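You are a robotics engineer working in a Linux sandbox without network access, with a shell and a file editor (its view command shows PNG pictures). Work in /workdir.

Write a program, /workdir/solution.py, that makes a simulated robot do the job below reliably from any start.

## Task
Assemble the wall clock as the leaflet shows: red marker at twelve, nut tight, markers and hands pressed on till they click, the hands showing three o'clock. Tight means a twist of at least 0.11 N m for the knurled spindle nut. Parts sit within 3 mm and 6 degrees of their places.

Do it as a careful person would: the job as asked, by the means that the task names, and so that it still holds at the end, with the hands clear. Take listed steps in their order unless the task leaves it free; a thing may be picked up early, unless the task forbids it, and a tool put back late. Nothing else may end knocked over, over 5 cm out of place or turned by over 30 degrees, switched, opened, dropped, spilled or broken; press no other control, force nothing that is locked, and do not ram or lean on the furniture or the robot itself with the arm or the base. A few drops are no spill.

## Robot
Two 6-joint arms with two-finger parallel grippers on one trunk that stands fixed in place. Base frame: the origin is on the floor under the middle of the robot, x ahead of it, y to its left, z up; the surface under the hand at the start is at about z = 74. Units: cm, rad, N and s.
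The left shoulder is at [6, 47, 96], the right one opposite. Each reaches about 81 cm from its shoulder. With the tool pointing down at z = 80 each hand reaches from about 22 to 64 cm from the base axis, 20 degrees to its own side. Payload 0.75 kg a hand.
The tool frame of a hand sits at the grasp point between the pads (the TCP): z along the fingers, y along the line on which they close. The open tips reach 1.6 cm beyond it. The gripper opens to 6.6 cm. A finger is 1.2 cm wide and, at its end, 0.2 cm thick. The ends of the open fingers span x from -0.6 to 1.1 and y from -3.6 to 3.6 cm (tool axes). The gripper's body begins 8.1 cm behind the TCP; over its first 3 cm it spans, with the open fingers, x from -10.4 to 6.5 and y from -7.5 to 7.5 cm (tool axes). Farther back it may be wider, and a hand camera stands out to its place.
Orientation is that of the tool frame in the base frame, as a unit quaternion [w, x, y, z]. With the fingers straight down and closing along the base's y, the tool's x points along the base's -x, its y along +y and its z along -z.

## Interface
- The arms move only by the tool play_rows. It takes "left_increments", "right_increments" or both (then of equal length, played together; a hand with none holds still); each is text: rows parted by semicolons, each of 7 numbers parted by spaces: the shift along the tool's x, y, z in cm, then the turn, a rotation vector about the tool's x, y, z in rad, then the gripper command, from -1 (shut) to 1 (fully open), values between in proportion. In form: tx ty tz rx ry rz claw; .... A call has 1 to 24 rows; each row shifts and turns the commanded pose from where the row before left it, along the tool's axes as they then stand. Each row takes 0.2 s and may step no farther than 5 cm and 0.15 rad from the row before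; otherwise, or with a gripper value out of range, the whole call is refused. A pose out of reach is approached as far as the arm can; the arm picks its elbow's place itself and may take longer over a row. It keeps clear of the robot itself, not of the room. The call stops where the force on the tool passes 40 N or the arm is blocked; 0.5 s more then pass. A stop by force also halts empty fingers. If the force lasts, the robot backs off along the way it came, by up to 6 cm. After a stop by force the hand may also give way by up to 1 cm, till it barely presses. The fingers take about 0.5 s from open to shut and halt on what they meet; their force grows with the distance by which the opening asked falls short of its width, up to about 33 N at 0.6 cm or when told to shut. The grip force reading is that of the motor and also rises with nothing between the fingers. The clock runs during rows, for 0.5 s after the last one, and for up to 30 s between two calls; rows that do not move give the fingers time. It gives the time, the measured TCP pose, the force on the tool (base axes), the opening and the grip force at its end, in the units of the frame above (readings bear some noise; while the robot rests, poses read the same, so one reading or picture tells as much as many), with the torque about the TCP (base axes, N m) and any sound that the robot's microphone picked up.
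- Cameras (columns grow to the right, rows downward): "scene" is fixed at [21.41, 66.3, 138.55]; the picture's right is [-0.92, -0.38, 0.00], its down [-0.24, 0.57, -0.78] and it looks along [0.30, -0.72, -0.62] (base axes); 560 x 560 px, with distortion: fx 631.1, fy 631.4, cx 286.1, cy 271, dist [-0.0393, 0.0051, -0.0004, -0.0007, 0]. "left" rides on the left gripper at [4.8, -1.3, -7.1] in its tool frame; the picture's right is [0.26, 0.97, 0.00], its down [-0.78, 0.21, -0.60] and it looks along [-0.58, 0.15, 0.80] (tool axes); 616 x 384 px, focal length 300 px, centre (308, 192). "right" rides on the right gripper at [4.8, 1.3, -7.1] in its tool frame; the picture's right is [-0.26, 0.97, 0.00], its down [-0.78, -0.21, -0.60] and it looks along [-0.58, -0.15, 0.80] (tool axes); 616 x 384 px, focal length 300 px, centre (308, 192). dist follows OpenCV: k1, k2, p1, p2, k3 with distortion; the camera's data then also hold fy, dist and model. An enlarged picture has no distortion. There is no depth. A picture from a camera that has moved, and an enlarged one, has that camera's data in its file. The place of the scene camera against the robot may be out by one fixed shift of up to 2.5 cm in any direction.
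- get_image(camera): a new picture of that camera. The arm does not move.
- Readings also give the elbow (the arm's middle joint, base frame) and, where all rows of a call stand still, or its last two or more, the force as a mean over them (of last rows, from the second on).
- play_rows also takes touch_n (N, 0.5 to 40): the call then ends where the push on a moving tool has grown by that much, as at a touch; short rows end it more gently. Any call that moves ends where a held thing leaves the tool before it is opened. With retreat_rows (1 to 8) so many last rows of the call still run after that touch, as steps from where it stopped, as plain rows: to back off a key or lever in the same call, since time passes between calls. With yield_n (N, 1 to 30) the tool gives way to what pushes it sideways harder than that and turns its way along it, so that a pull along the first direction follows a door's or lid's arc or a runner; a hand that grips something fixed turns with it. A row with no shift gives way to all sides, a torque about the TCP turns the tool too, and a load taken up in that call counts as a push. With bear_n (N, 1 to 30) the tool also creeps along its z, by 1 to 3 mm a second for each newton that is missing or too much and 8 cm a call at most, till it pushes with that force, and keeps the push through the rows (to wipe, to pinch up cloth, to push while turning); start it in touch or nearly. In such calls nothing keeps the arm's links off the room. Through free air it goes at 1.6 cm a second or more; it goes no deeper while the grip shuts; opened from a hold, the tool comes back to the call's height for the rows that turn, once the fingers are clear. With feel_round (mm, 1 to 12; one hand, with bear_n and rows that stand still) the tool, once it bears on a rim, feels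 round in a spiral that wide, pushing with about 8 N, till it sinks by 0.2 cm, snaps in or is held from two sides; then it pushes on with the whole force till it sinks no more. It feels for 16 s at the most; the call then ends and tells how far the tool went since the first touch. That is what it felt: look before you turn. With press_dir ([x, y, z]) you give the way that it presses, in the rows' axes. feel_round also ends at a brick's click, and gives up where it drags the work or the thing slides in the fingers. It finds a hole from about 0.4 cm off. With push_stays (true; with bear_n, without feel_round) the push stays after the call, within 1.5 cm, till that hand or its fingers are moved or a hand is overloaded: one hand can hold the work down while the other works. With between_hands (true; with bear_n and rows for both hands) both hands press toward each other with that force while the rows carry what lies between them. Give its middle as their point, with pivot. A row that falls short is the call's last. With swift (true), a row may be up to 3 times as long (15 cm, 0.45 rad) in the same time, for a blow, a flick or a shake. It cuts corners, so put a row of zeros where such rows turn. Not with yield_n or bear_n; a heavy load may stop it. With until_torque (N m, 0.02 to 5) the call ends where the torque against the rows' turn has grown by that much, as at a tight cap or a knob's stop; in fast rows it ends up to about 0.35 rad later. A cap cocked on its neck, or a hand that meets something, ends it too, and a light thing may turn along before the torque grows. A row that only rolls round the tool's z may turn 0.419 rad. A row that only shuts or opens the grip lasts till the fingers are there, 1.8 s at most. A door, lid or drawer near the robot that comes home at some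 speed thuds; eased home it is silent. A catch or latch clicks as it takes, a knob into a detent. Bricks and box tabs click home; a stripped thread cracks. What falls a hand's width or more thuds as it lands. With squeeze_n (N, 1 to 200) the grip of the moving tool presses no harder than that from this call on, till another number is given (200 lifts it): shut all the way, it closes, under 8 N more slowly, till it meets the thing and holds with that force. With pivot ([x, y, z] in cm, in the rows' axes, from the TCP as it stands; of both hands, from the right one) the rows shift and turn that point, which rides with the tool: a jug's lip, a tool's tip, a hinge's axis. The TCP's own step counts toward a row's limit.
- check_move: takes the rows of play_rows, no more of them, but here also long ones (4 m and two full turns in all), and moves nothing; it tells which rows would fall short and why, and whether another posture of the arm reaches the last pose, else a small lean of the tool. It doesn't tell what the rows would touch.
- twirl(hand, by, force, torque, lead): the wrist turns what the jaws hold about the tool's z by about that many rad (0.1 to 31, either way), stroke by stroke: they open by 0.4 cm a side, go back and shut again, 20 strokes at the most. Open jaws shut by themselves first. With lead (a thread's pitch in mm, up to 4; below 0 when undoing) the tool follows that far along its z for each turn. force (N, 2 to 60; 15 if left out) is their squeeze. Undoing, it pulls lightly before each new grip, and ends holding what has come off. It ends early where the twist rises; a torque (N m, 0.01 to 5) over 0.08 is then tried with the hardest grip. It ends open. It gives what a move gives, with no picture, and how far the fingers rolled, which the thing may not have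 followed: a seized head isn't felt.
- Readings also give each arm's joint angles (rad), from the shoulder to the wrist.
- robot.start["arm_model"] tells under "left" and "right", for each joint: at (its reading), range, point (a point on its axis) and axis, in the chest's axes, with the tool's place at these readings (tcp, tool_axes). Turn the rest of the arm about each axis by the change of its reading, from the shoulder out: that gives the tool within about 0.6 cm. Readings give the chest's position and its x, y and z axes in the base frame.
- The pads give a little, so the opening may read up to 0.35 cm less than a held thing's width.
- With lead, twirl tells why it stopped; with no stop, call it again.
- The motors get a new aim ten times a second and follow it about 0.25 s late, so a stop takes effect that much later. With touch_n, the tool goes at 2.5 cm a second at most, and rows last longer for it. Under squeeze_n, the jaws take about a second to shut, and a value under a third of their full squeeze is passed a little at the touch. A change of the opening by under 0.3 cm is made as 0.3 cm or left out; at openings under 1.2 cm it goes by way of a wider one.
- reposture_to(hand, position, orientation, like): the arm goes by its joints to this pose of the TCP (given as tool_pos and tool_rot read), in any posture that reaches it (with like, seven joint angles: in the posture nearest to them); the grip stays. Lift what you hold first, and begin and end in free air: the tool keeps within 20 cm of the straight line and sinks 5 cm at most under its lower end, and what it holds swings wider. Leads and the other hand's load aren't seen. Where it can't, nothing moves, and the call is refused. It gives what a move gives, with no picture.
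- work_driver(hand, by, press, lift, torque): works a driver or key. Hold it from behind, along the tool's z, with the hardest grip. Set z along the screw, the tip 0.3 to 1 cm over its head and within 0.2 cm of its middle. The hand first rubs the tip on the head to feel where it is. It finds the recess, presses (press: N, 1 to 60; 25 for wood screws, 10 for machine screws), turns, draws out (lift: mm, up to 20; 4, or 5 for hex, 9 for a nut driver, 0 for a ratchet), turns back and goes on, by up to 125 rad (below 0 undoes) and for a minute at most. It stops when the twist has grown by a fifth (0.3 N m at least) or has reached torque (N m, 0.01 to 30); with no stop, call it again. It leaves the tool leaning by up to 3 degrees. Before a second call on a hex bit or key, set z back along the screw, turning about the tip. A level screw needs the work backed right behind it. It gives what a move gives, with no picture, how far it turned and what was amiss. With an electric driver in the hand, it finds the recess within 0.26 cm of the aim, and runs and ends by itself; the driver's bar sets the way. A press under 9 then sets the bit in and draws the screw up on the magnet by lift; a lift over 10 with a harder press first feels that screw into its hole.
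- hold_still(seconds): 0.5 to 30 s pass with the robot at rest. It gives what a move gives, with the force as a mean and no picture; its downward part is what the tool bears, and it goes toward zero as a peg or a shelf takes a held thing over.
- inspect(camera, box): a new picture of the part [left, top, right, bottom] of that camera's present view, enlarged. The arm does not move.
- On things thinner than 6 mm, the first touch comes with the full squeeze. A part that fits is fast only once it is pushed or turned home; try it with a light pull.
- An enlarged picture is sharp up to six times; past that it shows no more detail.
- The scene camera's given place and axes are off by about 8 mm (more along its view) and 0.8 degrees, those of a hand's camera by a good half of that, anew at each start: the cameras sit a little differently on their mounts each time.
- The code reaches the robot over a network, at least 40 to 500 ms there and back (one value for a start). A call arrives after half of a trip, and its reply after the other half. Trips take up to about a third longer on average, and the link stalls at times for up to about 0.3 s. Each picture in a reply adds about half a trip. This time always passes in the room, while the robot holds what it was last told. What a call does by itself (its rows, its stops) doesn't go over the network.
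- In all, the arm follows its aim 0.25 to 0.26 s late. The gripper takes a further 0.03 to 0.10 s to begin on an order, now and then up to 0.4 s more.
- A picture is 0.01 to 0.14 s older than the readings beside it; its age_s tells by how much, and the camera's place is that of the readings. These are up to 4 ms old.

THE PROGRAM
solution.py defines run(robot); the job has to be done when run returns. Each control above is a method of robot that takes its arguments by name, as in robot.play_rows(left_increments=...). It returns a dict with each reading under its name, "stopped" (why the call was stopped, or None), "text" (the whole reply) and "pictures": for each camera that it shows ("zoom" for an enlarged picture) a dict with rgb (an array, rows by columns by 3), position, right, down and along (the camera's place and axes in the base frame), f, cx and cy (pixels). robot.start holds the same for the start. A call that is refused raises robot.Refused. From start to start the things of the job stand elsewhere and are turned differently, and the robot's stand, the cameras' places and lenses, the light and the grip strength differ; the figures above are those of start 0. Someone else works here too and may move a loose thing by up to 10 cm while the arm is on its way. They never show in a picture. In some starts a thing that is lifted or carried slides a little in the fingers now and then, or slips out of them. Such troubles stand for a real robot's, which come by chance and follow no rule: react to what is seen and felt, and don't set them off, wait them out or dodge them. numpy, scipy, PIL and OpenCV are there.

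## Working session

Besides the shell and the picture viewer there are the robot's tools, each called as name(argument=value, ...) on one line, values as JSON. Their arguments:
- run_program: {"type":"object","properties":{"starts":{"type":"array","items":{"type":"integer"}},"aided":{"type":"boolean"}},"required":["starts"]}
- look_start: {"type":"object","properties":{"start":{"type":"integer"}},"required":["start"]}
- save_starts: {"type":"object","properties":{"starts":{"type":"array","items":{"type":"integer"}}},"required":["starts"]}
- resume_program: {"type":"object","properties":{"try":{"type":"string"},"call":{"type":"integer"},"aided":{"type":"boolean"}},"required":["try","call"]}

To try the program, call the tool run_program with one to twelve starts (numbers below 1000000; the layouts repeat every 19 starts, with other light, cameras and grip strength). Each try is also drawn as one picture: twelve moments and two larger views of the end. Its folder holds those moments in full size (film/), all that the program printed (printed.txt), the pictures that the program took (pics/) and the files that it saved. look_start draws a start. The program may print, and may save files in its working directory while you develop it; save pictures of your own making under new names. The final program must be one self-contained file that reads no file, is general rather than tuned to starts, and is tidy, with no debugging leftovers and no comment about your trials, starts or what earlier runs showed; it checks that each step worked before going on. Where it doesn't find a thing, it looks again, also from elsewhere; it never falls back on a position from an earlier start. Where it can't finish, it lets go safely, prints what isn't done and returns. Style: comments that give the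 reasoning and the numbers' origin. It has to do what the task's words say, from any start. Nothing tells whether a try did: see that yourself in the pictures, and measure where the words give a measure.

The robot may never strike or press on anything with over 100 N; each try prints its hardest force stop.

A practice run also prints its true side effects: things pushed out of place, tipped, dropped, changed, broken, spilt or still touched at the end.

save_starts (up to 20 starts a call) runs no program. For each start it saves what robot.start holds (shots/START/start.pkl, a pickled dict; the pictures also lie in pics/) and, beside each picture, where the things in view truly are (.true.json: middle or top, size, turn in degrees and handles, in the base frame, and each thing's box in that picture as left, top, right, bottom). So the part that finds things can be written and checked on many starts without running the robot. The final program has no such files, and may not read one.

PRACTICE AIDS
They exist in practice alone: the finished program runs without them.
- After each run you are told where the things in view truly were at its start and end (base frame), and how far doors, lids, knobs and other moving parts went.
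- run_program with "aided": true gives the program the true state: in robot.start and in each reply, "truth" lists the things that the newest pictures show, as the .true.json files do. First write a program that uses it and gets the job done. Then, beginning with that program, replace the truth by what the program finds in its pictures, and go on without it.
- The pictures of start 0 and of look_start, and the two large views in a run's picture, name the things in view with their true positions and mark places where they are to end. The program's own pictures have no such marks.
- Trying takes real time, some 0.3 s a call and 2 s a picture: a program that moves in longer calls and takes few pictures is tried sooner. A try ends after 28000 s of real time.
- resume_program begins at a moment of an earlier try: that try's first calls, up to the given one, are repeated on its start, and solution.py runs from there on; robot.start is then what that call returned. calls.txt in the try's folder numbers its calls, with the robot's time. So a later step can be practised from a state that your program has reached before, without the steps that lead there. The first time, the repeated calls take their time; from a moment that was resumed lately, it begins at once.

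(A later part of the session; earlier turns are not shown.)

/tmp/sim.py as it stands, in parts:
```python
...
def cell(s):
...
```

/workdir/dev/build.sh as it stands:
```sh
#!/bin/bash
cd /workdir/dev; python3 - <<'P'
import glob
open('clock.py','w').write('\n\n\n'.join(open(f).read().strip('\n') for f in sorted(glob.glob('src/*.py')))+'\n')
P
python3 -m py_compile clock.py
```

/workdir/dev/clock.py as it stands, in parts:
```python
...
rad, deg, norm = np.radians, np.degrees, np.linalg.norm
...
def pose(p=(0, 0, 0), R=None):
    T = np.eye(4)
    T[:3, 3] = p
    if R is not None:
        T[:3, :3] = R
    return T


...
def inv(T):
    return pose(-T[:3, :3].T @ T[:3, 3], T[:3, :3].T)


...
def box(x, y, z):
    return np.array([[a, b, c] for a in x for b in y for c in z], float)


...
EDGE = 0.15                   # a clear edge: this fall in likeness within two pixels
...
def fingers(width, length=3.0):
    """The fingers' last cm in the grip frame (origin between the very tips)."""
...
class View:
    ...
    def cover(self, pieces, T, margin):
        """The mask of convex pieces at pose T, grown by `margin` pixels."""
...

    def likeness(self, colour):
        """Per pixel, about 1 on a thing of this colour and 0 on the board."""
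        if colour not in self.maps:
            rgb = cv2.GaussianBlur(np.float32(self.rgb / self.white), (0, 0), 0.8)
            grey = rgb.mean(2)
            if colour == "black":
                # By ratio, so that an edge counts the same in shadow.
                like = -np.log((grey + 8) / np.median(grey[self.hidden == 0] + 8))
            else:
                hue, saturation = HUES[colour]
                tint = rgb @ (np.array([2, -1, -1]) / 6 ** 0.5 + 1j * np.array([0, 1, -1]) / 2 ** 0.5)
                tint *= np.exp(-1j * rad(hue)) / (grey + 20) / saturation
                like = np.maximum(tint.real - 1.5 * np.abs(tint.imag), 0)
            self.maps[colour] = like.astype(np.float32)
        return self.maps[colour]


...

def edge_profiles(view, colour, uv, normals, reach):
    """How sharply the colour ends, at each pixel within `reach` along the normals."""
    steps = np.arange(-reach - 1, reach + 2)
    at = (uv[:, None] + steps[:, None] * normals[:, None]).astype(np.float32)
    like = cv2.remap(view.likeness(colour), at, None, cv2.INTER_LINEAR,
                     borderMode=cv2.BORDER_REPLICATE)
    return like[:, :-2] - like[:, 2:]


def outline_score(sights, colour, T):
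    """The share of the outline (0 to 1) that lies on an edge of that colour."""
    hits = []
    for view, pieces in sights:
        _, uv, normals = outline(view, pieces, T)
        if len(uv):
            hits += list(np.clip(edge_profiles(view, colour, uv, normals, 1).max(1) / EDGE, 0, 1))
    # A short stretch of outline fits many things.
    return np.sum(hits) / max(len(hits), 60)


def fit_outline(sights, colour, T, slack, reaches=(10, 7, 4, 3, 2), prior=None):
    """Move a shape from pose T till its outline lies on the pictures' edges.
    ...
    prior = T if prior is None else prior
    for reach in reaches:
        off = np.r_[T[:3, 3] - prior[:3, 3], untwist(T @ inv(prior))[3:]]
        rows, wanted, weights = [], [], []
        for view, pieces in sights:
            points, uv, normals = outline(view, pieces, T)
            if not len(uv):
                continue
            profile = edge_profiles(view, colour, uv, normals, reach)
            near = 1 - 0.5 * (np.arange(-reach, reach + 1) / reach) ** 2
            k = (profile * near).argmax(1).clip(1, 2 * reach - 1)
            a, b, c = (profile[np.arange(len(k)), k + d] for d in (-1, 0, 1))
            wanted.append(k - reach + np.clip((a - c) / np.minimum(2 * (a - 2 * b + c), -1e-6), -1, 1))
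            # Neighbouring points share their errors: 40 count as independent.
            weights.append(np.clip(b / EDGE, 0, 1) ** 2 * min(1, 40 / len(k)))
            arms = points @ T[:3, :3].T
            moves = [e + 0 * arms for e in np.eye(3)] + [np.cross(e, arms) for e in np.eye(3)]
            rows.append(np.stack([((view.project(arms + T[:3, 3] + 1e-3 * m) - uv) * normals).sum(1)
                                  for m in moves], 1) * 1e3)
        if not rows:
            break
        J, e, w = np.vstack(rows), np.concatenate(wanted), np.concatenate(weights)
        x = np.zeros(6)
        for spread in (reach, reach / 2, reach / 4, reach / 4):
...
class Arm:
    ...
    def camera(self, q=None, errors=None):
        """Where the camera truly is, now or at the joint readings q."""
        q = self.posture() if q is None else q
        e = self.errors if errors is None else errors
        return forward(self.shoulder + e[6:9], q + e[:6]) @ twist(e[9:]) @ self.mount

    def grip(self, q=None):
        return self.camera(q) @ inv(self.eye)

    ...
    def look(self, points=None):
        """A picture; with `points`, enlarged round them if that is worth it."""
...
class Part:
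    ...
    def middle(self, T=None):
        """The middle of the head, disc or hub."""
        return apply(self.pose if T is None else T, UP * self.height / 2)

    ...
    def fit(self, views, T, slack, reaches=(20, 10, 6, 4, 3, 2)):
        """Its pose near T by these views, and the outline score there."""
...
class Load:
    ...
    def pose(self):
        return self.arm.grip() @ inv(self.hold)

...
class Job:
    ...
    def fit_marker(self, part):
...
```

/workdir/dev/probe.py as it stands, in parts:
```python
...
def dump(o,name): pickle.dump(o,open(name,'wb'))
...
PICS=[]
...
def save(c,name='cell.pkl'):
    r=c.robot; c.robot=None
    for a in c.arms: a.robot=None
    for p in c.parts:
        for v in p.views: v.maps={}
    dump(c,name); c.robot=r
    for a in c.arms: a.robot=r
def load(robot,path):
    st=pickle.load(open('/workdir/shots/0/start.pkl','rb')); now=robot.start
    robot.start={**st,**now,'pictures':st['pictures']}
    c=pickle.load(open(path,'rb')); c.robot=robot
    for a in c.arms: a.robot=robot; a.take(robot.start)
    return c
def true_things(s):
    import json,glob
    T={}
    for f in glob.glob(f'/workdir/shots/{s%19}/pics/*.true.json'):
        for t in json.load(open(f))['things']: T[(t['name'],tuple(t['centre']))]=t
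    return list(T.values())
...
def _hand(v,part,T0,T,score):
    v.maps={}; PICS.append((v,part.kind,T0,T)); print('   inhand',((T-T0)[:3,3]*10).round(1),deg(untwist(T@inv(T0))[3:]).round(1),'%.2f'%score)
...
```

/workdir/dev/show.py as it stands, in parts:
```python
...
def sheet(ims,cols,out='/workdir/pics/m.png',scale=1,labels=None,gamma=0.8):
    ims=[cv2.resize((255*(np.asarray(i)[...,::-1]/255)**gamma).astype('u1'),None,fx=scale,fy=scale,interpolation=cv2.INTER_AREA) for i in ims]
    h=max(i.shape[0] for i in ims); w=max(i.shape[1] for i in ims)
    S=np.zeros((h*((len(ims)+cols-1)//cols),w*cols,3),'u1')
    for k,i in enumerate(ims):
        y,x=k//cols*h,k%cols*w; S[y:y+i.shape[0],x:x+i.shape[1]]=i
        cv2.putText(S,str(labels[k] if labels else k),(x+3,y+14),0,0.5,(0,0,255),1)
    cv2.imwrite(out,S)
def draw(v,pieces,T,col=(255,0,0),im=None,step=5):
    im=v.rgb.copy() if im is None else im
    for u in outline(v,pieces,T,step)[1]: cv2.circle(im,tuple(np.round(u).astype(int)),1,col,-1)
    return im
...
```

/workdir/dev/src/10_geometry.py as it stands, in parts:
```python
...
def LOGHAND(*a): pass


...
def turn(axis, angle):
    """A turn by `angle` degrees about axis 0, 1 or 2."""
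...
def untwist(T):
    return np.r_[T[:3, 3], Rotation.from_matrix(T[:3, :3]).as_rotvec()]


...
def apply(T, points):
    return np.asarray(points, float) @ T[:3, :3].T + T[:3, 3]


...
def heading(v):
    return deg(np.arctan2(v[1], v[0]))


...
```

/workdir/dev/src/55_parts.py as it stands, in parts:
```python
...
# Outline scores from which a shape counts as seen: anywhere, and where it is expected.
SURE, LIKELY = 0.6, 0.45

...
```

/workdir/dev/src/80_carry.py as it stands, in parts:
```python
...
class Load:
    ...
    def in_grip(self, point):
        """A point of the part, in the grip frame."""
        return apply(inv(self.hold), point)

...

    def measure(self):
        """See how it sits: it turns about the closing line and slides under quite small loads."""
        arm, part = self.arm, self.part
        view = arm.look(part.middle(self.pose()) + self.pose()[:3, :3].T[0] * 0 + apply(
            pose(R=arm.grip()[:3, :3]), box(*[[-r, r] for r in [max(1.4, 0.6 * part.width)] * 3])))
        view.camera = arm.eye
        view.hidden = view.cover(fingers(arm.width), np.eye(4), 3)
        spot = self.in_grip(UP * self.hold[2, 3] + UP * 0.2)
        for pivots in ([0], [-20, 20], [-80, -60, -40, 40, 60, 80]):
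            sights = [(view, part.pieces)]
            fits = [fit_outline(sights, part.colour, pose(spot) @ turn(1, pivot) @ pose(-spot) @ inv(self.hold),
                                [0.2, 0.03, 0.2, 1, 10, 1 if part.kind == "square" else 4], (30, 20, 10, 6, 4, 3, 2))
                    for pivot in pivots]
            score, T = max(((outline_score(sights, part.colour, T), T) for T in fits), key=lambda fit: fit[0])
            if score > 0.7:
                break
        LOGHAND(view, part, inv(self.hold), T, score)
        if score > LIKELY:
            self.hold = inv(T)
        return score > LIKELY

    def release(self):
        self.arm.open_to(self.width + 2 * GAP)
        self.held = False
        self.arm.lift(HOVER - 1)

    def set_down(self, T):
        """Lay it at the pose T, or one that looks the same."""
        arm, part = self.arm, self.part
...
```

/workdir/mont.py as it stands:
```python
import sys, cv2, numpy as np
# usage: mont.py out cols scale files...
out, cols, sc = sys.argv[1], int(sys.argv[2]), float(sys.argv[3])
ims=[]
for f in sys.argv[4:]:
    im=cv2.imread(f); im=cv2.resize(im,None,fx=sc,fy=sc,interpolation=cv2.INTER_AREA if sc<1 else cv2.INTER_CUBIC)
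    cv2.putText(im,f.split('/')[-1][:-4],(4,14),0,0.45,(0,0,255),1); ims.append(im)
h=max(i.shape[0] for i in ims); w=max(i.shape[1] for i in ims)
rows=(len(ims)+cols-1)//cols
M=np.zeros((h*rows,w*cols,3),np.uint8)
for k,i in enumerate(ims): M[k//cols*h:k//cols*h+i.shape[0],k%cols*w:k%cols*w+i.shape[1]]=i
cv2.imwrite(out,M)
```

```bash
cd /workdir; cat dev/probe.py dev/show.py; cat /tmp/a.py; cat /tmp/sim.py
```

```text
import sys,pickle,time; sys.path.insert(0,'/workdir/dev')
import clock
from clock import *
np.set_printoptions(precision=2,suppress=True,linewidth=200)
def truth(reply,name): return [t for t in reply.get('truth',[]) if name in t['name']]
def dump(o,name): pickle.dump(o,open(name,'wb'))
def state(c):
    return dict(chest=c.robot.start['chest position'],dial=c.dial,level=c.level,arms=[{k:v for k,v in a.__dict__.items() if k in('white','errors','mount','eye','aim','claw')} for a in c.arms])
def restore(robot,path):
    st=pickle.load(open('/workdir/shots/0/start.pkl','rb')); now=robot.start
    robot.start={**st,**now,'pictures':st['pictures'],'chest position':pickle.load(open(path,'rb')).get('chest',st['chest position'])}
    c=Cell(robot); s=pickle.load(open(path,'rb')); c.dial=s['dial']; c.level=s['level']
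    for a,d in zip(c.arms,s['arms']): a.__dict__.update(d)
    return c
def world_of(c,start):
    "truth -> my frame shift, via the dial"
    T=pickle.load(open(f'/workdir/dev/truth{start}.pkl','rb')) if False else None
def simple_room(c,things):
    P=[prism(np.eye(4),200,200,c.level),prism(c.dial.pose,0,0,c.level+2.5,11),prism(c.dial.pose,0,0,c.level+6.3,0.8)]
    P+=[prism(pose(p),0,0,c.level+3,1.5) for p in things]
    c.obstacles=lambda:P
PICS=[]
def say(a,tag,G=None):
    r=a.reply; g=a.grip(); ex=[l for l in r['text'].split('\n') if not l.startswith(('left','right','time','chest')) and l.strip()]
    e='' if G is None else 'err %s %s'%(((g-G)[:3,3]*10).round(1),deg(norm(untwist(g@inv(G))[3:])).round(1))
    rec(a,tag); k=REC[-1]
    print(tag,e,'lag',((k['qc']-k['q'])*1e3).round().astype(int),'tau',k['tau'].round(1),'F',a.force.round(),'w',a.width,r[a.side+'_grip_force'],r['stopped'] or '',ex or '')
def best(c,a,pairs,width=3.0):
    "pairs: lists of poses that all must be ok"
    hull=np.vstack([BODY,finger_skin(width)]); P=c.obstacles(); out=[]
    for Gs in pairs:
        if all(a.reaches(g) and a.reaches(raised(g,3)) for g in Gs):
            q=np.array([a.joints(g) for g in Gs]); cl=min(clearance(apply(g,hull),P) for g in Gs)
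            if cl>0.05: out.append((min(q[:,2].min(),0.9)+min(q[:,4].min(),0.8)-0.05*np.abs(q[:,5]).max(),Gs,cl))
    o=max(out,key=lambda o:o[0]); print('plan',len(out),[a.joints(g) for g in o[1]],'cl %.2f'%o[2]); return o[1]
def locate(c,a,kind,col,T,tilt=-22):
    p=T[:3,3]; c.travel(a,c.nearest(a,c.viewpoints(a,p,[15,18],[tilt,0,15],15)))
    v=a.look(apply(T,np.vstack(SHAPES[kind])*1.5)); F=fit_outline([(v,SHAPES[kind])],col,T,[.5,.5,.08,1,1,10],(30,20,10,6,4,3,2))
    print('located',(F-T)[:3,3],'%.2f'%outline_score([(v,SHAPES[kind])],col,F)); return F
def descend(a,G,hs,tag='',pt=np.zeros(3),tol=None,quiet=False,**k):
    for h in hs:
        a.steer(G,pt,h,**k)
        if not quiet: sayp(a,f'{tag} h{h}',G,pt)
    for i in range(5 if tol else 0):
        if a.off_line(G,pt)<tol: break
        a.steer(G,pt,h,**k)
    if tol or quiet: sayp(a,f'{tag} fin{i if tol else ""}',G,pt)
def sayp(a,tag,G,pt=np.zeros(3)):
    r=a.reply; ex=[l for l in r['text'].split('\n') if not l.startswith(('left','right','time','chest')) and l.strip()]
    print(tag,((apply(a.grip(),pt)-apply(G,pt))*10).round(1),'F',a.force.round(),'w',a.width,ex or '')
def held(T,G,pt):
    H=inv(T)@G; return H@pose([0,apply(inv(H),pt)[1],0])
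def tr(robot,a,name,near):
    t=min(truth(robot.get_image(camera=a.side),name),key=lambda t:norm(t['centre']-np.array(near)),default=None); print('TRUTH',t and (t['centre'],t['yaw'],t['tilt'],t['foot_top_z']))
def inhand(a,kind,col,H):
    T=a.grip()@inv(H); v=a.look(apply(T,np.vstack(SHAPES[kind])*1.5)); v.camera=a.eye
    v.hidden=v.cover(fingers(a.width,3),np.eye(4),3)
    s=[(v,SHAPES[kind])]; F=fit_outline(s,col,inv(H),[.3,.03,.3,1,10,1],(20,10,6,4,3,2)); PICS.append((v,kind,inv(H),F))
    print('inhand',(F-inv(H))[:3,3],deg(untwist(F@H)[3:]),'%.2f'%outline_score(s,col,F)); return inv(F)
def look_dial(c,a):
    v=a.look(); T=c.dial.locate(v)
    if T is None: print('dial lost')
    else: print('dial',(T-c.dial.pose)[:3,3],deg(untwist(T@inv(c.dial.pose))[3:]),c.dial.debug); c.dial.pose=T
def start0(robot):
    import json
    c=restore(robot,'/workdir/runs/009_start0/state.pkl'); c.level=c.dial.pose[2,3]-2.6
    P=[prism(np.eye(4),200,200,c.level),prism(c.dial.pose,0,0,c.level+2.6,11),prism(c.dial.pose,0,0,c.level+6.3,0.5)]
    P+=[prism(pose([48.9,23,0]),4.7,7.2,c.level+1.5),prism(pose([48.5,-29.6,0]),4.7,7.2,c.level+1.5),prism(pose([51.7,23.1,0]),.9,.9,c.level+2.9)]
    c.obstacles=lambda:P
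    return c
def jac(a,q):
    T=forward(a.shoulder,q); J=np.zeros((6,6))
    for j in range(6):
        d=np.zeros(6); d[j]=1e-5; T2=forward(a.shoulder,q+d); J[:3,j]=(T2-T)[:3,3]/1e-5/100; J[3:,j]=untwist(T2@inv(T))[3:]/1e-5
    return J
REC=[]
def rec(a,tag=''):
    q=a.posture(); r=a.reply; F=r.get(a.side+'_mean force',r[a.side+'_force'])
    REC.append(dict(tag=tag,t=r['time'],qc=inverse(a.shoulder,a.aim),q=q,qr=np.delete(r[a.side+'_joint angles'],2),tau=jac(a,q).T@np.r_[r[a.side+'_force'],r[a.side+'_wrist_torque']],p=a.tool[:3,3],aim=a.aim[:3,3],F=a.force))

def save(c,name='cell.pkl'):
    r=c.robot; c.robot=None
    for a in c.arms: a.robot=None
    for p in c.parts:
        for v in p.views: v.maps={}
    dump(c,name); c.robot=r
    for a in c.arms: a.robot=r
def load(robot,path):
    st=pickle.load(open('/workdir/shots/0/start.pkl','rb')); now=robot.start
    robot.start={**st,**now,'pictures':st['pictures']}
    c=pickle.load(open(path,'rb')); c.robot=robot
    for a in c.arms: a.robot=robot; a.take(robot.start)
    return c
def true_things(s):
    import json,glob
    T={}
    for f in glob.glob(f'/workdir/shots/{s%19}/pics/*.true.json'):
        for t in json.load(open(f))['things']: T[(t['name'],tuple(t['centre']))]=t
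    return list(T.values())
def compare(c,things):
    for p in c.parts:
        if p.pose is None: print(p.name,'MISSING'); continue
        P=np.vstack(p.pieces); m=apply(p.pose,(P.min(0)+P.max(0))/2); t=min(things,key=lambda t:norm(t['centre']-m))
        print('%-21s'%p.name,m.round(1),((m-t['centre'])*10).round(),'tilt %.0f/%d'%(angle_between(p.pose[:3,2],UP),t['tilt']),'%.2f'%outline_score([(v,p.pieces) for v in p.views],p.colour,p.pose))

def _log(tag,a,G,pt):
    r=a.reply; e=(a.grip()[2,3]*10).round(1) if pt is None else ((apply(a.grip(),pt)-apply(G,pt))*10).round(1)
    print('  ',tag,e,'F',a.force.round().astype(int),'w',a.width,*a.sounds,(r['stopped'] or '')[:70])
def _hand(v,part,T0,T,score):
    v.maps={}; PICS.append((v,part.kind,T0,T)); print('   inhand',((T-T0)[:3,3]*10).round(1),deg(untwist(T@inv(T0))[3:]).round(1),'%.2f'%score)
clock.LOG=_log; clock.LOGHAND=_hand
def startup(robot):
    c=Cell(robot)
    for a in c.arms: c.park(a)
    for a in c.arms:
        c.travel(a,a.facing([28,a.sign*38,74],24,0,-20,0)); a.find_fingers(); del a.debug
    c.find_dial(); c.calibrate(); return c
import sys,pickle; sys.path.insert(0,'/workdir/dev')
from probe import *
def sheet(ims,cols,out='/workdir/pics/m.png',scale=1,labels=None,gamma=0.8):
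    ims=[cv2.resize((255*(np.asarray(i)[...,::-1]/255)**gamma).astype('u1'),None,fx=scale,fy=scale,interpolation=cv2.INTER_AREA) for i in ims]
    h=max(i.shape[0] for i in ims); w=max(i.shape[1] for i in ims)
    S=np.zeros((h*((len(ims)+cols-1)//cols),w*cols,3),'u1')
    for k,i in enumerate(ims):
        y,x=k//cols*h,k%cols*w; S[y:y+i.shape[0],x:x+i.shape[1]]=i
        cv2.putText(S,str(labels[k] if labels else k),(x+3,y+14),0,0.5,(0,0,255),1)
    cv2.imwrite(out,S)
def draw(v,pieces,T,col=(255,0,0),im=None,step=5):
    im=v.rgb.copy() if im is None else im
    for u in outline(v,pieces,T,step)[1]: cv2.circle(im,tuple(np.round(u).astype(int)),1,col,-1)
    return im
def grid(v,plane,half,px=480):
    sc=px/2/half; im,_=v.flat(plane,half,sc); im=im.copy(); ov=im.copy()
    for k in np.arange(-np.floor(half*2)/2,half,0.5):
        p=int(round((k+half)*sc)); col=(255,0,0) if abs(k-round(k))<.01 else (0,255,255)
        cv2.line(ov,(p,0),(p,px),col,1); cv2.line(ov,(0,p),(px,p),col,1)
    return cv2.addWeighted(im,0.7,ov,0.3,0)
def facing_plane(v,p):
    d=v.camera[:3,3]-p; d[2]=0; d/=norm(d); return pose(p,np.c_[np.cross(UP,d),UP,d])
def plot(series,w=620,h=300,title=''):
    im=np.full((h,w,3),255,'u1'); X=np.concatenate([s[0] for s in series]); Y=np.concatenate([s[1] for s in series])
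    x0,x1,y0,y1=X.min(),X.max()+1e-9,Y.min(),Y.max()+1e-9
    f=lambda x,y:np.c_[40+(w-50)*(np.array(x)-x0)/(x1-x0),h-20-(h-40)*(np.array(y)-y0)/(y1-y0)].round().astype('i4')
    if y0<0<y1: cv2.polylines(im,[f([x0,x1],[0,0])],False,(200,200,200))
    for s,col in zip(series,[(0,0,255),(255,0,0),(0,150,0),(0,0,0),(200,0,200),(0,200,200)]*9):
        P=f(*s); cv2.polylines(im,[P],False,col,1,cv2.LINE_AA)
        for p in P: cv2.circle(im,tuple(p),2,col,-1)
    for t,p in (('%.3g'%y1,(0,28)),('%.3g'%y0,(0,h-20)),('%.3g'%x0,(40,h-4)),('%.3g'%x1,(w-45,h-4)),(title,(100,12))): cv2.putText(im,t,p,0,0.42,(0,0,0),1,cv2.LINE_AA)
    return im
import sys,glob; sys.path.insert(0,'/workdir/dev')
from show import *
for d in sorted(glob.glob('/workdir/runs/%s_start*'%sys.argv[1])):
    s=int(d.split('start')[1]); c=pickle.load(open(d+'/cell.pkl','rb')); TT=true_things(s); E=[]; o=[]
    for p in c.parts:
        if p.pose is None: o.append(p.name+' MISSING'); continue
        P=np.vstack(p.pieces); m=apply(p.pose,(P.min(0)+P.max(0))/2); t=min(TT,key=lambda t:norm(t['centre']-m)); e=m-t['centre']
        if norm(e)<3: E.append(e); 
        dt=abs(angle_between(p.pose[:3,2],UP)-t['tilt'])
        if norm(e)<3 and (dt>4 or norm(e)>.7) and 'minute' not in p.name: o.append('%s %s %d'%(p.name,e,dt))
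    E=np.array(E); print(s,len(E),np.median(E,0),np.abs(E-np.median(E,0)).max(0),'lv %.2f'%c.level,[round(p.pose[2,3]-c.level,2) for p in c.parts[12:] if p.pose is not None],o)
import sys; sys.path.insert(0,'/workdir/dev')
from probe import *
from scipy.spatial.transform import Rotation as Ro
class Rb: start=pickle.load(open('/workdir/shots/0/start.pkl','rb'))
def cell(s):
    c=Cell(Rb); TT=true_things(s); D=[t for t in TT if 'dial' in t['name']][0]
    class Di: pose=pose([*D['centre'][:2],77.5])@turn(2,D['yaw']+90)
    c.dial=Di
    ref=[t for t in TT if 'rosette' in t['name'] or 'hour hand' in t['name']][0]
    c.board=pose([*ref['centre'][:2],74.9])@(turn(2,ref['yaw']+90)@pose([-8.7,-15.9,0]) if 'ros' in ref['name'] else turn(2,ref['yaw']+55)@pose([-9.3,14.3,0]))
    for t in TT:
        n=t['name']; m=np.array(t['centre'])
        for p in c.parts:
            key={'round':'round','square':p.colour+' sq'}.get(p.kind,p.kind)
            if p.pose is None and key in n and not ('hour hand'==p.kind and 'marker' in n):
                R=turn(2,t['yaw']+90)@turn(1,t['tilt']) if p.kind in MARKERS else turn(2,t['yaw'] if p.kind!='minute hand' else t['yaw']+90)
                P=np.vstack(p.pieces); p.pose=pose(m)@R@pose(-(P.min(0)+P.max(0))/2); break
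    for p,(x,y,a) in zip(c.parts[12:],((8.7,15.9,0),(8.7,24.4,0),(8.4,-13,-55),(8.4,-24.5,-65))):
        if p.pose is None: p.pose=c.board@pose([x,y,1])@turn(2,a)
    return c
def places(c,p):
    if p.kind=='square': return [socket(SQUARE_HOURS[p.colour])]
    if p.kind=='round': return [socket(h) for h in range(12) if h%3 and not any(q.fitted and norm(q.pose[:3,3]-apply(c.dial.pose,socket(h)[:3,3]))<1 for q in c.parts)]
    return [{'rosette':np.eye(4),'nut':pose(UP*1.2),'hour hand':pose(UP*1.87)@turn(2,-90),'minute hand':pose(UP*2.88)}[p.kind]]
for s in map(int,sys.argv[1:]):
    c=cell(s); t=time.time(); out=[]
    for p in c.parts:
        if p.pose is None: out.append('?'); continue
        o=p.colour[:2]+':'
        for k in range(3):
            goals=c.dial.pose@np.array(places(c,p)); pl=Planner(c,p); cost,arm,hold,stop=pl.plan(goals)
            if arm is None: o+='FAIL(%d,%d)'%(len(pl.ways([p.pose],p.holds())),len(pl.final_ways(goals))); break
            o+=arm.side[0]+('e' if abs(hold[2,1])>.7 else '%d'%(angle_between(hold[:3,2],-UP)+.5))+'(%.1f)'%cost
            if stop is None: p.pose=pl.best(arm,hold,goals)[1]; p.fitted=True; break
            p.pose=stop
        out.append(o)
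    print(s,'%.0fs'%(time.time()-t),' '.join(out),flush=True)
```

View /workdir/start0/pics/000_scene.png

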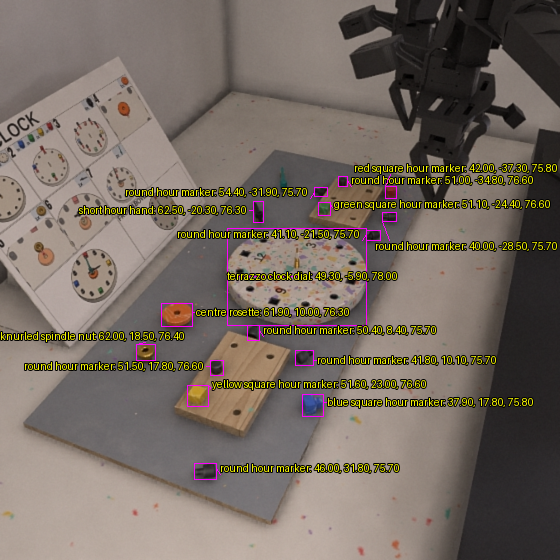

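```bash
cd /workdir; dev/build.sh; cat > solution.py <<'E'
import sys,os; sys.path.insert(0,'/workdir/dev')
from probe import *
def run(robot):
    c=load(robot,'/workdir/runs/023_start0/cell.pkl'); J=Job(c)
    for p in c.parts[:3]:
        t=time.time()
        try: J.fit_marker(p)
        except Trouble as e:
            print('TROUBLE',e); break
        print(p.name,p.fitted,'%.0f s'%(time.time()-t))
    dump(PICS,'pics.pkl'); save(c)
E
```

```text
(no output)
```

resume_program(try="023_start0", call=166, aided=true)

```text
start 0: the program ran to its end; ended at 266 s after 24 calls; force stops 0; side effects: wc mark9 is still touched; picture: runs/024_start0/film.png
truly, at the start (base frame, cm): terrazzo clock dial middle [49.3, -5.9, 78.0], turned -91.0 degrees; centre rosette middle [61.9, 10.0, 76.3], turned -91.0 degrees; round hour marker middle [41.8, 10.1, 75.7], turned -31.0 degrees; round hour marker middle [46.0, 31.8, 75.7], turned 119.0 degrees; yellow square hour marker middle [51.6, 23.0, 76.6], turned -91.0 degrees; round hour marker middle [50.4, 8.4, 75.7], turned 13.0 degrees; round hour marker middle [51.5, 17.8, 76.6], turned -91.0 degrees; green square hour marker middle [51.1, -24.4, 76.6], turned -91.0 degrees; round hour marker middle [41.1, -21.5, 75.7], turned -43.0 degrees; round hour marker middle [40.0, -28.5, 75.7], turned -66.0 degrees; blue square hour marker middle [37.9, 17.8, 75.8], turned -143.0 degrees; round hour marker middle [54.4, -31.9, 75.7], turned -90.0 degrees; round hour marker middle [51.0, -34.8, 76.6], turned -91.0 degrees; red square hour marker middle [42.0, -37.3, 75.8], turned -66.0 degrees; knurled spindle nut middle [62.0, 18.5, 76.4], turned -91.0 degrees; short hour hand middle [62.5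, -20.3, 76.3], turned -56.0 degrees
truly, at the end (base frame, cm): terrazzo clock dial middle [49.3, -5.9, 78.0], turned -91.0 degrees; centre rosette middle [61.9, 10.0, 76.3], turned -91.0 degrees; round hour marker middle [41.8, 10.1, 75.7], turned -31.0 degrees; round hour marker middle [46.0, 31.8, 75.7], turned 119.0 degrees; yellow square hour marker middle [51.6, 23.0, 76.6], turned -91.0 degrees; round hour marker middle [50.4, 8.4, 75.7], turned 13.0 degrees; round hour marker middle [51.5, 17.8, 76.6], turned -91.0 degrees; green square hour marker middle [51.1, -24.4, 76.6], turned -91.0 degrees; round hour marker middle [41.1, -21.5, 75.7], turned -43.0 degrees; round hour marker middle [40.0, -28.5, 75.7], turned -66.0 degrees; blue square hour marker middle [49.0, 2.8, 81.2], turned 179.0 degrees; round hour marker middle [54.4, -31.9, 75.7], turned -90.0 degrees; round hour marker middle [51.0, -34.8, 76.6], turned -91.0 degrees; red square hour marker middle [42.0, -37.3, 75.8], turned -66.0 degrees; knurled spindle nut middle [62.0, 18.5, 76.4], turned -91.0 degrees; short hour hand middle [62.5, -20.3, 76.3], turned -56.0 degrees
blue square marker left 0.3 54 False
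   hover [-3.1  1.5 24.1] F [-8  3  2] w 2.6 
   down [ 0.   0.1 -1.2] F [-7  3  3] w 2.6 
   lifted [ 1.9 -0.  25.5] F [ 3 -2 -5] w 1.68 
  dial True [-0.49 -0.32 -0.13] [-0.01  0.15  0.11] 77
   inhand [-1.6  0.5  4.1] [-0.3  2.9 -0.8] 0.97
   inhand [-0.8  0.3  1.6] [ 0.5 -1.1  0. ] 0.91
   over [ 0.2 -0.5 10.1] F [ 0 -2  2] w 1.68 
   in [-0.2 -0.2  9.2] F [-1  2  2] w 1.68 
   in [-0.1 -0.4  9.2] F [-2  2  4] w 1.68 
   in [ 0.5 -0.8  9. ] F [-9 12 10] w 1.68 
TROUBLE its peg missed the socket
```

```bash
cd /workdir; ls runs/024_start0/pics | tail -12; cat > /tmp/h.py <<'E'
import sys; sys.path.insert(0,'/workdir/dev')
from show import *
P=pickle.load(open(f'/workdir/runs/{sys.argv[1]}/pics.pkl','rb'))
if len(sys.argv)>2: P=[P[int(k)] for k in sys.argv[2:]]
ims=[]
for v,kind,T0,T in P:
    im=draw(v,SHAPES[kind],T0,(255,255,0),step=8); im=draw(v,SHAPES[kind],T,(255,0,0),im); ims.append(im)
sheet(ims,2 if len(ims)<5 else 3,scale=1 if len(ims)<5 else .66)
E
python3 /tmp/h.py 024_start0; python3 mont.py pics/n.png 2 1 $(ls runs/024_start0/pics/*.png | tail -4)
```

```text
197_zoom.json
197_zoom.png
202_zoom.json
202_zoom.png
212_left.json
212_left.png
213_zoom.json
213_zoom.png
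217_zoom.json
217_zoom.png
```

View /workdir/pics/m.png

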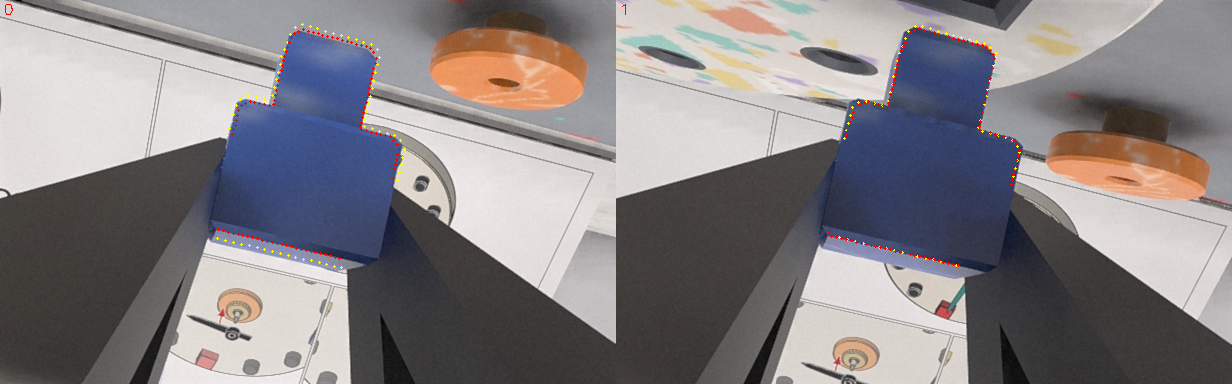

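View /workdir/pics/n.png

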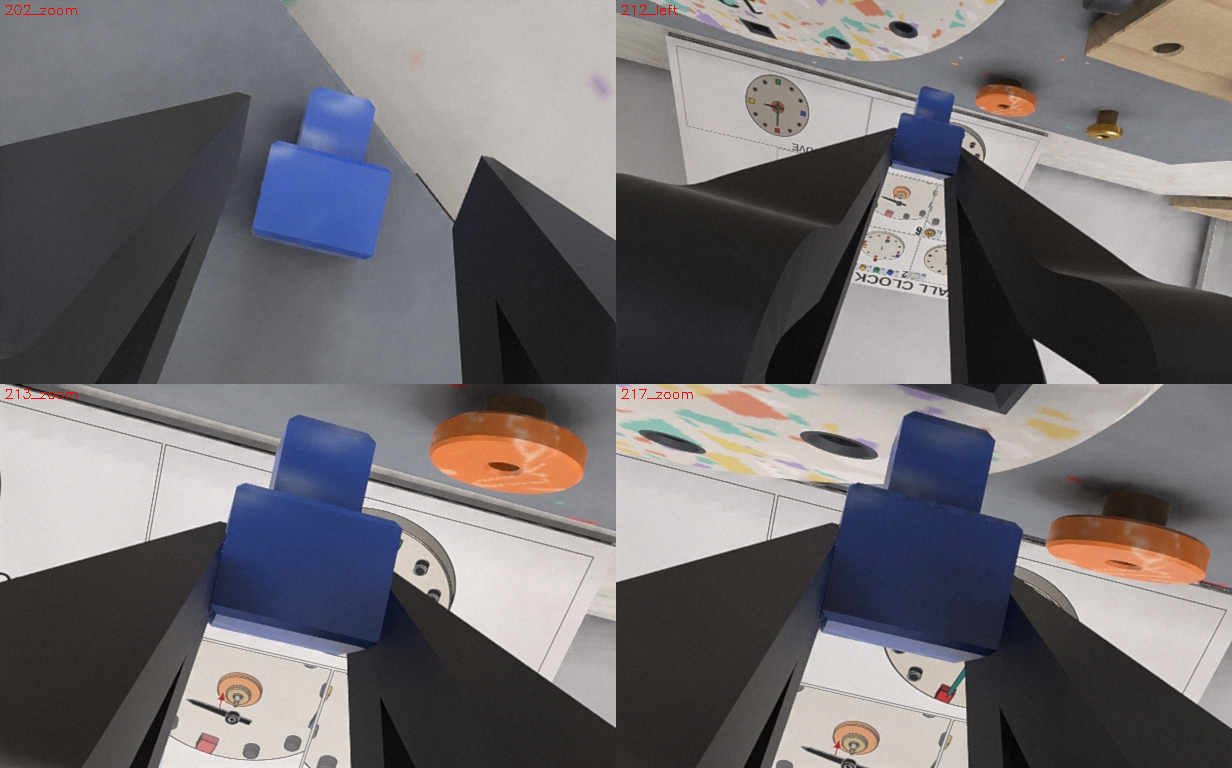

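```bash
cd /workdir; cat > /tmp/b.py <<'E'
import sys; sys.path.insert(0,'/workdir/dev')
from show import *
P=pickle.load(open('/workdir/runs/024_start0/pics.pkl','rb'))
v,kind,T0,T=P[0]
L=v.likeness('blue')
print(L[215:275:2,290]); print(v.rgb[215:275:4,290].T)
print(L[70,262:292]); print(v.rgb[70,268:286].T)
print(L[70,360:386]); 
print(T0[:3,3],v.camera[:3,3],v.f)
sheet([np.dstack([(L*250).clip(0,255)]*3),v.rgb*(1-v.hidden[...,None]*.5)],2)
E
python3 /tmp/b.py
```

```text
[0.71 0.71 0.72 0.72 0.69 0.68 0.69 0.69 0.67 0.7  0.72 0.67 0.67 0.7  0.73 0.63 0.36 0.31 0.31 0.34 0.37 0.37 0.27 0.09 0.03 0.01 0.01 0.02 0.03 0.01]
[[ 45  44  48  45  48  42  45  42 110 122 126 140 226 228 233]
 [ 56  55  58  56  57  54  56  53 117 126 133 145 221 220 228]
 [ 96  96  98  94  94  91  93  94 149 162 175 177 220 221 227]]
[0.02 0.03 0.03 0.03 0.03 0.02 0.01 0.01 0.   0.   0.   0.03 0.12 0.23 0.3  0.35 0.38 0.41 0.49 0.65 0.84 0.93 0.96 0.98 1.   1.01 1.01 1.   1.01 1.01]
[[159 130 111 109 114  88  65  85 136 132 127 123 118  67  49  51  53  48]
 [154 125 108 107 111  86  64  88 142 139 135 133 130  81  68  71  74  68]
 [152 123 105 104 108  84  69 106 174 180 179 177 176 134 125 132 137 131]]
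[0.97 0.97 0.96 0.96 0.96 0.96 0.96 0.96 0.96 0.96 0.96 0.92 0.78 0.52 0.3  0.17 0.11 0.1  0.11 0.11 0.1  0.09 0.1  0.1  0.09 0.08]
[0.83 0.   0.1 ] [ 4.32 -1.03 -8.2 ] 773.1
```

View /workdir/pics/m.png

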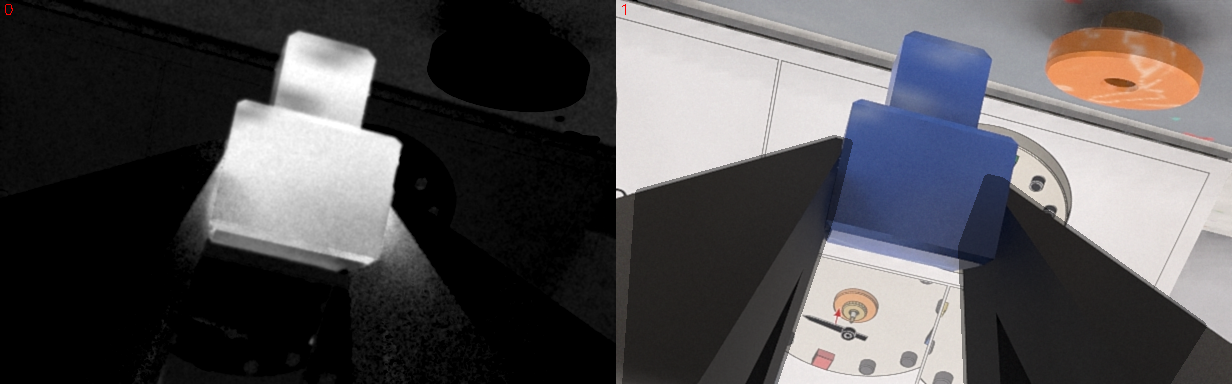

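```bash
cd /workdir; python3 - <<'E'
import re
p='dev/src/30_view.py'; s=open(p).read()
s=s.replace('''def edge_profiles(view, colour, uv, normals, reach):
    """How sharply the colour ends, at each pixel within `reach` along the normals."""
    steps = np.arange(-reach - 1, reach + 2)
    at = (uv[:, None] + steps[:, None] * normals[:, None]).astype(np.float32)
    like = cv2.remap(view.likeness(colour), at, None, cv2.INTER_LINEAR,
                     borderMode=cv2.BORDER_REPLICATE)
    return like[:, :-2] - like[:, 2:]
''','''def falls(image, uv, normals, reach):
    """How far the image falls within two pixels, at each pixel within `reach` along the normals."""
    steps = np.arange(-reach - 1, reach + 2)
    at = (uv[:, None] + steps[:, None] * normals[:, None]).astype(np.float32)
    values = cv2.remap(image, at, None, cv2.INTER_LINEAR, borderMode=cv2.BORDER_REPLICATE)
    return values[:, :-2] - values[:, 2:]


def find_edges(view, colour, uv, normals, reach):
    """How far along the normals the colour ends, and how clearly (0 to 1)."""
    profile = falls(view.likeness(colour), uv, normals, reach)
    k = (profile * (1 - 0.5 * (np.arange(-reach, reach + 1) / reach) ** 2)).argmax(1)
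    each = np.arange(len(k))
    # Likeness is not linear in the light, which shifts its edges by a pixel;
    # the steepest change in the picture itself is the true place.
    steep = norm(falls(view.smooth(), uv + (k - reach)[:, None] * normals, normals, 3), axis=2)
    j = steep[:, 1:-1].argmax(1) + 1
    a, b, c = (steep[each, j + d] for d in (-1, 0, 1))
    between = np.clip((a - c) / np.minimum(2 * (a - 2 * b + c), -1e-6), -1, 1)
    return k - reach + j - 3 + between, np.clip(profile[each, k] / EDGE, 0, 1)
''')
s=s.replace("edge_profiles(view, colour, uv, normals, 1)","falls(view.likeness(colour), uv, normals, 2)")
a=s.index("            profile = edge_profiles(view, colour, uv, normals, reach)"); b=s.index("            arms = points")
s=s[:a]+'''            offsets, clear = find_edges(view, colour, uv, normals, reach)
            wanted.append(offsets)
            # Neighbouring points share their errors: 40 count as independent.
            weights.append(clear ** 2 * min(1, 40 / len(uv)))
'''+s[b:]
s=s.replace('''    def likeness(self, colour):''','''    def smooth(self):
        """The picture with the light's tint and the worst of the grain taken out."""
        if "smooth" not in self.maps:
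            self.maps["smooth"] = cv2.GaussianBlur(np.float32(self.rgb / self.white), (0, 0), 0.8)
        return self.maps["smooth"]

    def likeness(self, colour):''')
s=s.replace('''            rgb = cv2.GaussianBlur(np.float32(self.rgb / self.white), (0, 0), 0.8)
            grey''','''            rgb = self.smooth()
            grey''')
open(p,'w').write(s)
E
cp dev/clock.py /tmp/clock_old.py; dev/build.sh
cat > /tmp/c.py <<'E'
import sys,glob; sys.path.insert(0,'/workdir/dev')
from show import *
for s in range(4):
    F=pickle.load(open(f'/workdir/runs/023_start{s}/fits.pkl','rb')); TT=true_things(s); c=pickle.load(open(f'/workdir/runs/023_start{s}/cell.pkl','rb'))
    tr_,fa=[],[]
    for sc,T,name,v in F:
        if T is None or sc<.35: continue
        p=[p for p in c.parts if p.name==name][0]
        s2,T2=p.fit([v],T,[0.5, 0.5, 0.03, 0.5, 0.5, 20],(8,4,3,2))
        ok=any(q.name==name and norm(q.middle()-p.middle(T))<.7 and abs(abs(q.pose[:3,2]@T[:3,2])-1)<.05 for q in c.parts)
        (tr_ if ok else fa).append((sc,s2))
    tr_=np.array(sorted(tr_)); fa=np.array(sorted(fa))
    print(s,'true',tr_[:7].T,'false',fa[-6:].T,sep='\n')
E
python3 /tmp/c.py
```

```text
0
true
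[[0.41 0.76 0.77 0.85 0.85 0.87 0.9 ]
 [0.47 0.86 0.86 0.93 0.95 1.   0.9 ]]
false
[[0.47 0.49 0.5  0.53 0.67 0.94]
 [0.56 0.54 0.55 0.61 0.66 0.98]]
1
true
[[0.94 0.94 0.94 0.94 0.94 0.94 0.95]
 [0.97 0.99 0.95 0.96 0.95 0.99 0.96]]
false
[[0.42 0.44 0.48 0.48 0.5  0.52]
 [0.48 0.49 0.57 0.53 0.57 0.57]]
2
true
[[0.83 0.92 0.93]
 [0.94 0.99 0.99]]
false
[[0.35 0.35 0.37 0.38 0.53]
 [0.38 0.4  0.42 0.41 0.51]]
3
true
[[0.48 0.66 0.78 0.89 0.91 0.91 0.92]
 [0.66 0.73 0.9  1.   0.92 0.98 0.93]]
false
[[0.52 0.53 0.54 0.57 0.57 0.66]
 [0.57 0.57 0.57 0.64 0.66 0.67]]
```

```bash
cd /workdir; python3 - <<'E'
p='dev/src/55_parts.py'; s=open(p).read()
s=s.replace("SURE, LIKELY = 0.6, 0.45","SURE, LIKELY = 0.68, 0.52"); open(p,'w').write(s)
p='dev/src/80_carry.py'; s=open(p).read()
a=s.index("    def measure(self):"); b=s.index("    def release(self):")
s=s[:a]+'''    def measure(self):
        """See how it sits: it turns about the closing line and slides under quite small loads."""
        arm, part = self.arm, self.part
        view = arm.look(apply(arm.grip(), self.in_grip(part.middle(np.eye(4)))
                              + box(*[np.array([-1, 1]) * max(1.4, 0.6 * part.width)] * 3)))
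        view.camera = arm.eye
        view.hidden = view.cover(fingers(arm.width), np.eye(4), 3)
        if part.colour != "black":
            # Faces seen at a glancing angle are paler, but belong to the part all the same.
            view.maps[part.colour] = np.minimum(view.likeness(part.colour), 0.4)
        # Work in a frame on the gripped spot with z along the line of sight:
        # that way one picture tells little, and the grasp itself tells more.
        spot = np.array([0, 0, -0.3])
        frame = pose(spot) @ turn(1, heading((spot - arm.eye[:3, 3])[[2, 0]]))
        view.camera, inside = inv(frame) @ arm.eye, inv(self.hold @ frame)
        sights = [(view, [apply(inside, piece) for piece in part.pieces])]
        for pivots, depth, spin in (([0], 0.02, 2), ([-20, 0, 20], 0.1, 10), ([-80, -60, -40, 40, 60, 80], 0.1, 10)):
            fits = [fit_outline(sights, part.colour, turn(1, pivot), [0.2, 0.05, depth, 1, spin, 1],
                                (30, 20, 10, 6, 4, 3, 2)) for pivot in pivots]
            score, T = max(((outline_score(sights, part.colour, T), T) for T in fits), key=lambda fit: fit[0])
            if score > 0.8:
                break
        LOGHAND(view, part, inside, T @ inside, score, T)
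        if score > LIKELY:
            self.hold = inv(frame @ T @ inside)
        return score > LIKELY

'''+s[b:]
open(p,'w').write(s)
p='dev/probe.py'; s=open(p).read()
a=s.index("def _hand("); b=s.index("clock.LOG=_log")
s=s[:a]+'''def _hand(v,part,T0,T,score,D):
    v.maps={}; PICS.append((v,part.kind,T0,T)); print('   inhand',(D[:3,3]*10).round(1),deg(untwist(D)[3:]).round(1),'%.2f'%score)
'''+s[b:]
open(p,'w').write(s)
E
dev/build.sh; sed -i 's/c.parts\[:3\]/c.parts[:7]/' solution.py
```

```text
(no output)
```

resume_program(try="023_start0", call=166, aided=true)

```text
start 0: the program ran to its end; ended at 405 s after 127 calls; force stops 0; side effects: none; picture: runs/025_start0/film.png
truly, at the start (base frame, cm): terrazzo clock dial middle [49.3, -5.9, 78.0], turned -91.0 degrees; centre rosette middle [61.9, 10.0, 76.3], turned -91.0 degrees; round hour marker middle [41.8, 10.1, 75.7], turned -31.0 degrees; round hour marker middle [46.0, 31.8, 75.7], turned 119.0 degrees; yellow square hour marker middle [51.6, 23.0, 76.6], turned -91.0 degrees; round hour marker middle [50.4, 8.4, 75.7], turned 13.0 degrees; round hour marker middle [51.5, 17.8, 76.6], turned -91.0 degrees; green square hour marker middle [51.1, -24.4, 76.6], turned -91.0 degrees; round hour marker middle [41.1, -21.5, 75.7], turned -43.0 degrees; round hour marker middle [40.0, -28.5, 75.7], turned -66.0 degrees; blue square hour marker middle [37.9, 17.8, 75.8], turned -143.0 degrees; round hour marker middle [54.4, -31.9, 75.7], turned -90.0 degrees; round hour marker middle [51.0, -34.8, 76.6], turned -91.0 degrees; red square hour marker middle [42.0, -37.3, 75.8], turned -66.0 degrees; knurled spindle nut middle [62.0, 18.5, 76.4], turned -91.0 degrees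; short hour hand middle [62.5, -20.3, 76.3], turned -56.0 degrees
truly, at the end (base frame, cm): terrazzo clock dial middle [49.3, -5.9, 78.0], turned -91.0 degrees; centre rosette middle [61.9, 10.0, 76.3], turned -91.0 degrees; round hour marker middle [41.8, 10.1, 75.7], turned -31.0 degrees; round hour marker middle [46.0, 31.8, 75.7], turned 119.0 degrees; yellow square hour marker middle [49.2, -14.9, 77.7], turned 88.0 degrees; green square hour marker middle [40.3, -5.8, 77.7], turned -90.0 degrees; round hour marker middle [41.1, -21.5, 75.7], turned -43.0 degrees; round hour marker middle [40.0, -28.5, 75.7], turned -66.0 degrees; blue square hour marker middle [49.4, 3.1, 77.7], turned 91.0 degrees; red square hour marker middle [42.0, -37.3, 75.8], turned -66.0 degrees; knurled spindle nut middle [62.0, 18.5, 76.4], turned -91.0 degrees; short hour hand middle [62.5, -20.3, 76.3], turned -56.0 degrees; clock work board middle [53.3, -5.9, 75.2], turned -91.0 degrees; clock leaflet middle [83.5, -0.6, 87.3], turned -90.0 degrees
blue square marker left 0.3 54 False
   hover [-4.7  2.1 25.2] F [-7  2  2] w 2.6 
   down [-0.4 -0.5 -0.4] F [-4  3  3] w 2.6 
   lifted [ 1.1 -0.9 27.1] F [ 6 -2 -6] w 1.68 
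  dial True [-0.06  0.12  0.04] [-0.08  0.    0.01] 280
   inhand [ 0.2 -0.1  0. ] [ 0.1 -0.  -0.5] 1.00
   inhand [-0.  0.  0.] [-0.1 -0.  -0.1] 0.98
   over [ 0.3 -0.1 10.7] F [-3  2  2] w 1.68 
   in [ 0.7 -0.5 11.2] F [-2  1  2] w 1.68 
   in [ 1.1 -0.3  9.7] F [-3  3  4] w 1.68 
   in [-0.1 -1.   8.4] F [-8  6  7] w 1.68 
   push 14 781.1 F [ 3 -3  7] w 1.68 
   push 18 780.6 F [ 2  0 15] w 1.68 
   push 22 779.6 F [-2  2 22] w 1.68 snap 
   eased [-1.2  0.2  0.4] F [2 2 6] w 1.68 snap 
blue square marker True 35 s
green square marker right 0.2 20 False
   hover [ 2.5  3.3 30. ] F [1 0 3] w 2.6 
   down [-0.2 -0.  -1.2] F [-4 -1  3] w 2.6 
   lifted [-2.2 -1.1 25.8] F [ 4  1 -5] w 1.7 
  dial True [ 0.14  0.   -0.27] [ 0.11 -0.06  0.  ] 315
   inhand [-0.7 -0.1 -0.1] [-0.5  0.6  1.7] 0.99
   inhand [ 0.   0.  -0.1] [-0.6  0.3  0.4] 1.00
   over [-0.1 -0.3 11.8] F [2 1 4] w 1.7 
   in [-0.4 -0.8  8.6] F [2 1 3] w 1.68 
   in [-0.6 -0.5  8.1] F [-2 -1  3] w 1.68 
   in [-0.2  0.4  5.8] F [-1 -1  6] w 1.68 
   push 14 778.3 F [2 2 6] w 1.68 
   push 18 776.7 F [ 3  1 15] w 1.68 snap 
   eased [-1.   0.4  0.1] F [-2 -1 -1] w 1.68 snap 
green square marker True 31 s
yellow square marker left 1.8 46 [25.66 13.86 74.73]
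   hover [-0.3  0.2 26.2] F [-8  2  3] w 2.69 snap 
   down [ 0.  -0.   0.5] F [-6  2  3] w 2.69 snap 
   lifted [ 3.  -0.8 31.6] F [ 8 -1 -5] w 1.7 snap 
   inhand [-1.  -0.3 -0. ] [ 0.2 -3.3 -2.6] 0.97
   laid [-0.1  0.7  1.5] F [-4  6 10] w 1.7 snap 
yellow square marker right 0.4 54 False
   hover [ 0.5  0.1 22.5] F [ -5 -11   2] w 2.69 snap 
   down [ 0.1  0.4 -1.2] F [-3 -5  3] w 2.69 snap 
   lifted [ 1.6  0.4 31.4] F [ 5 10 -6] w 1.68 snap 
  dial True [ 0.15 -0.07  0.18] [-0.01 -0.01 -0.02] 239
   inhand [ 1.2 -0.4 -0.1] [-0.5  3.3  0.4] 0.87
   inhand [ 0.  0. -0.] [-0.4  0.1  0.1] 0.88
   over [ 0.5 -0.1 10.4] F [3 0 1] w 1.68 snap 
   in [-0.7  0.4 10.4] F [-4 -1  2] w 1.68 snap 
   in [-1.6  0.4  9.2] F [-2  0  4] w 1.68 snap 
   in [-0.7  1.6  6.3] F [-5 -2  4] w 1.68 snap 
   push 14 782.4 F [0 1 9] w 1.68 
   push 18 782.0 F [ 6  1 14] w 1.68 
   push 22 781.7 F [-4  1 21] w 1.68 
   push 25 781.1 F [ 3  2 23] w 1.68 snap 
   eased [-0.4  2.   0.3] F [8 4 3] w 1.68 snap 
yellow square marker True 66 s
TROUBLE there is no room to take it
```

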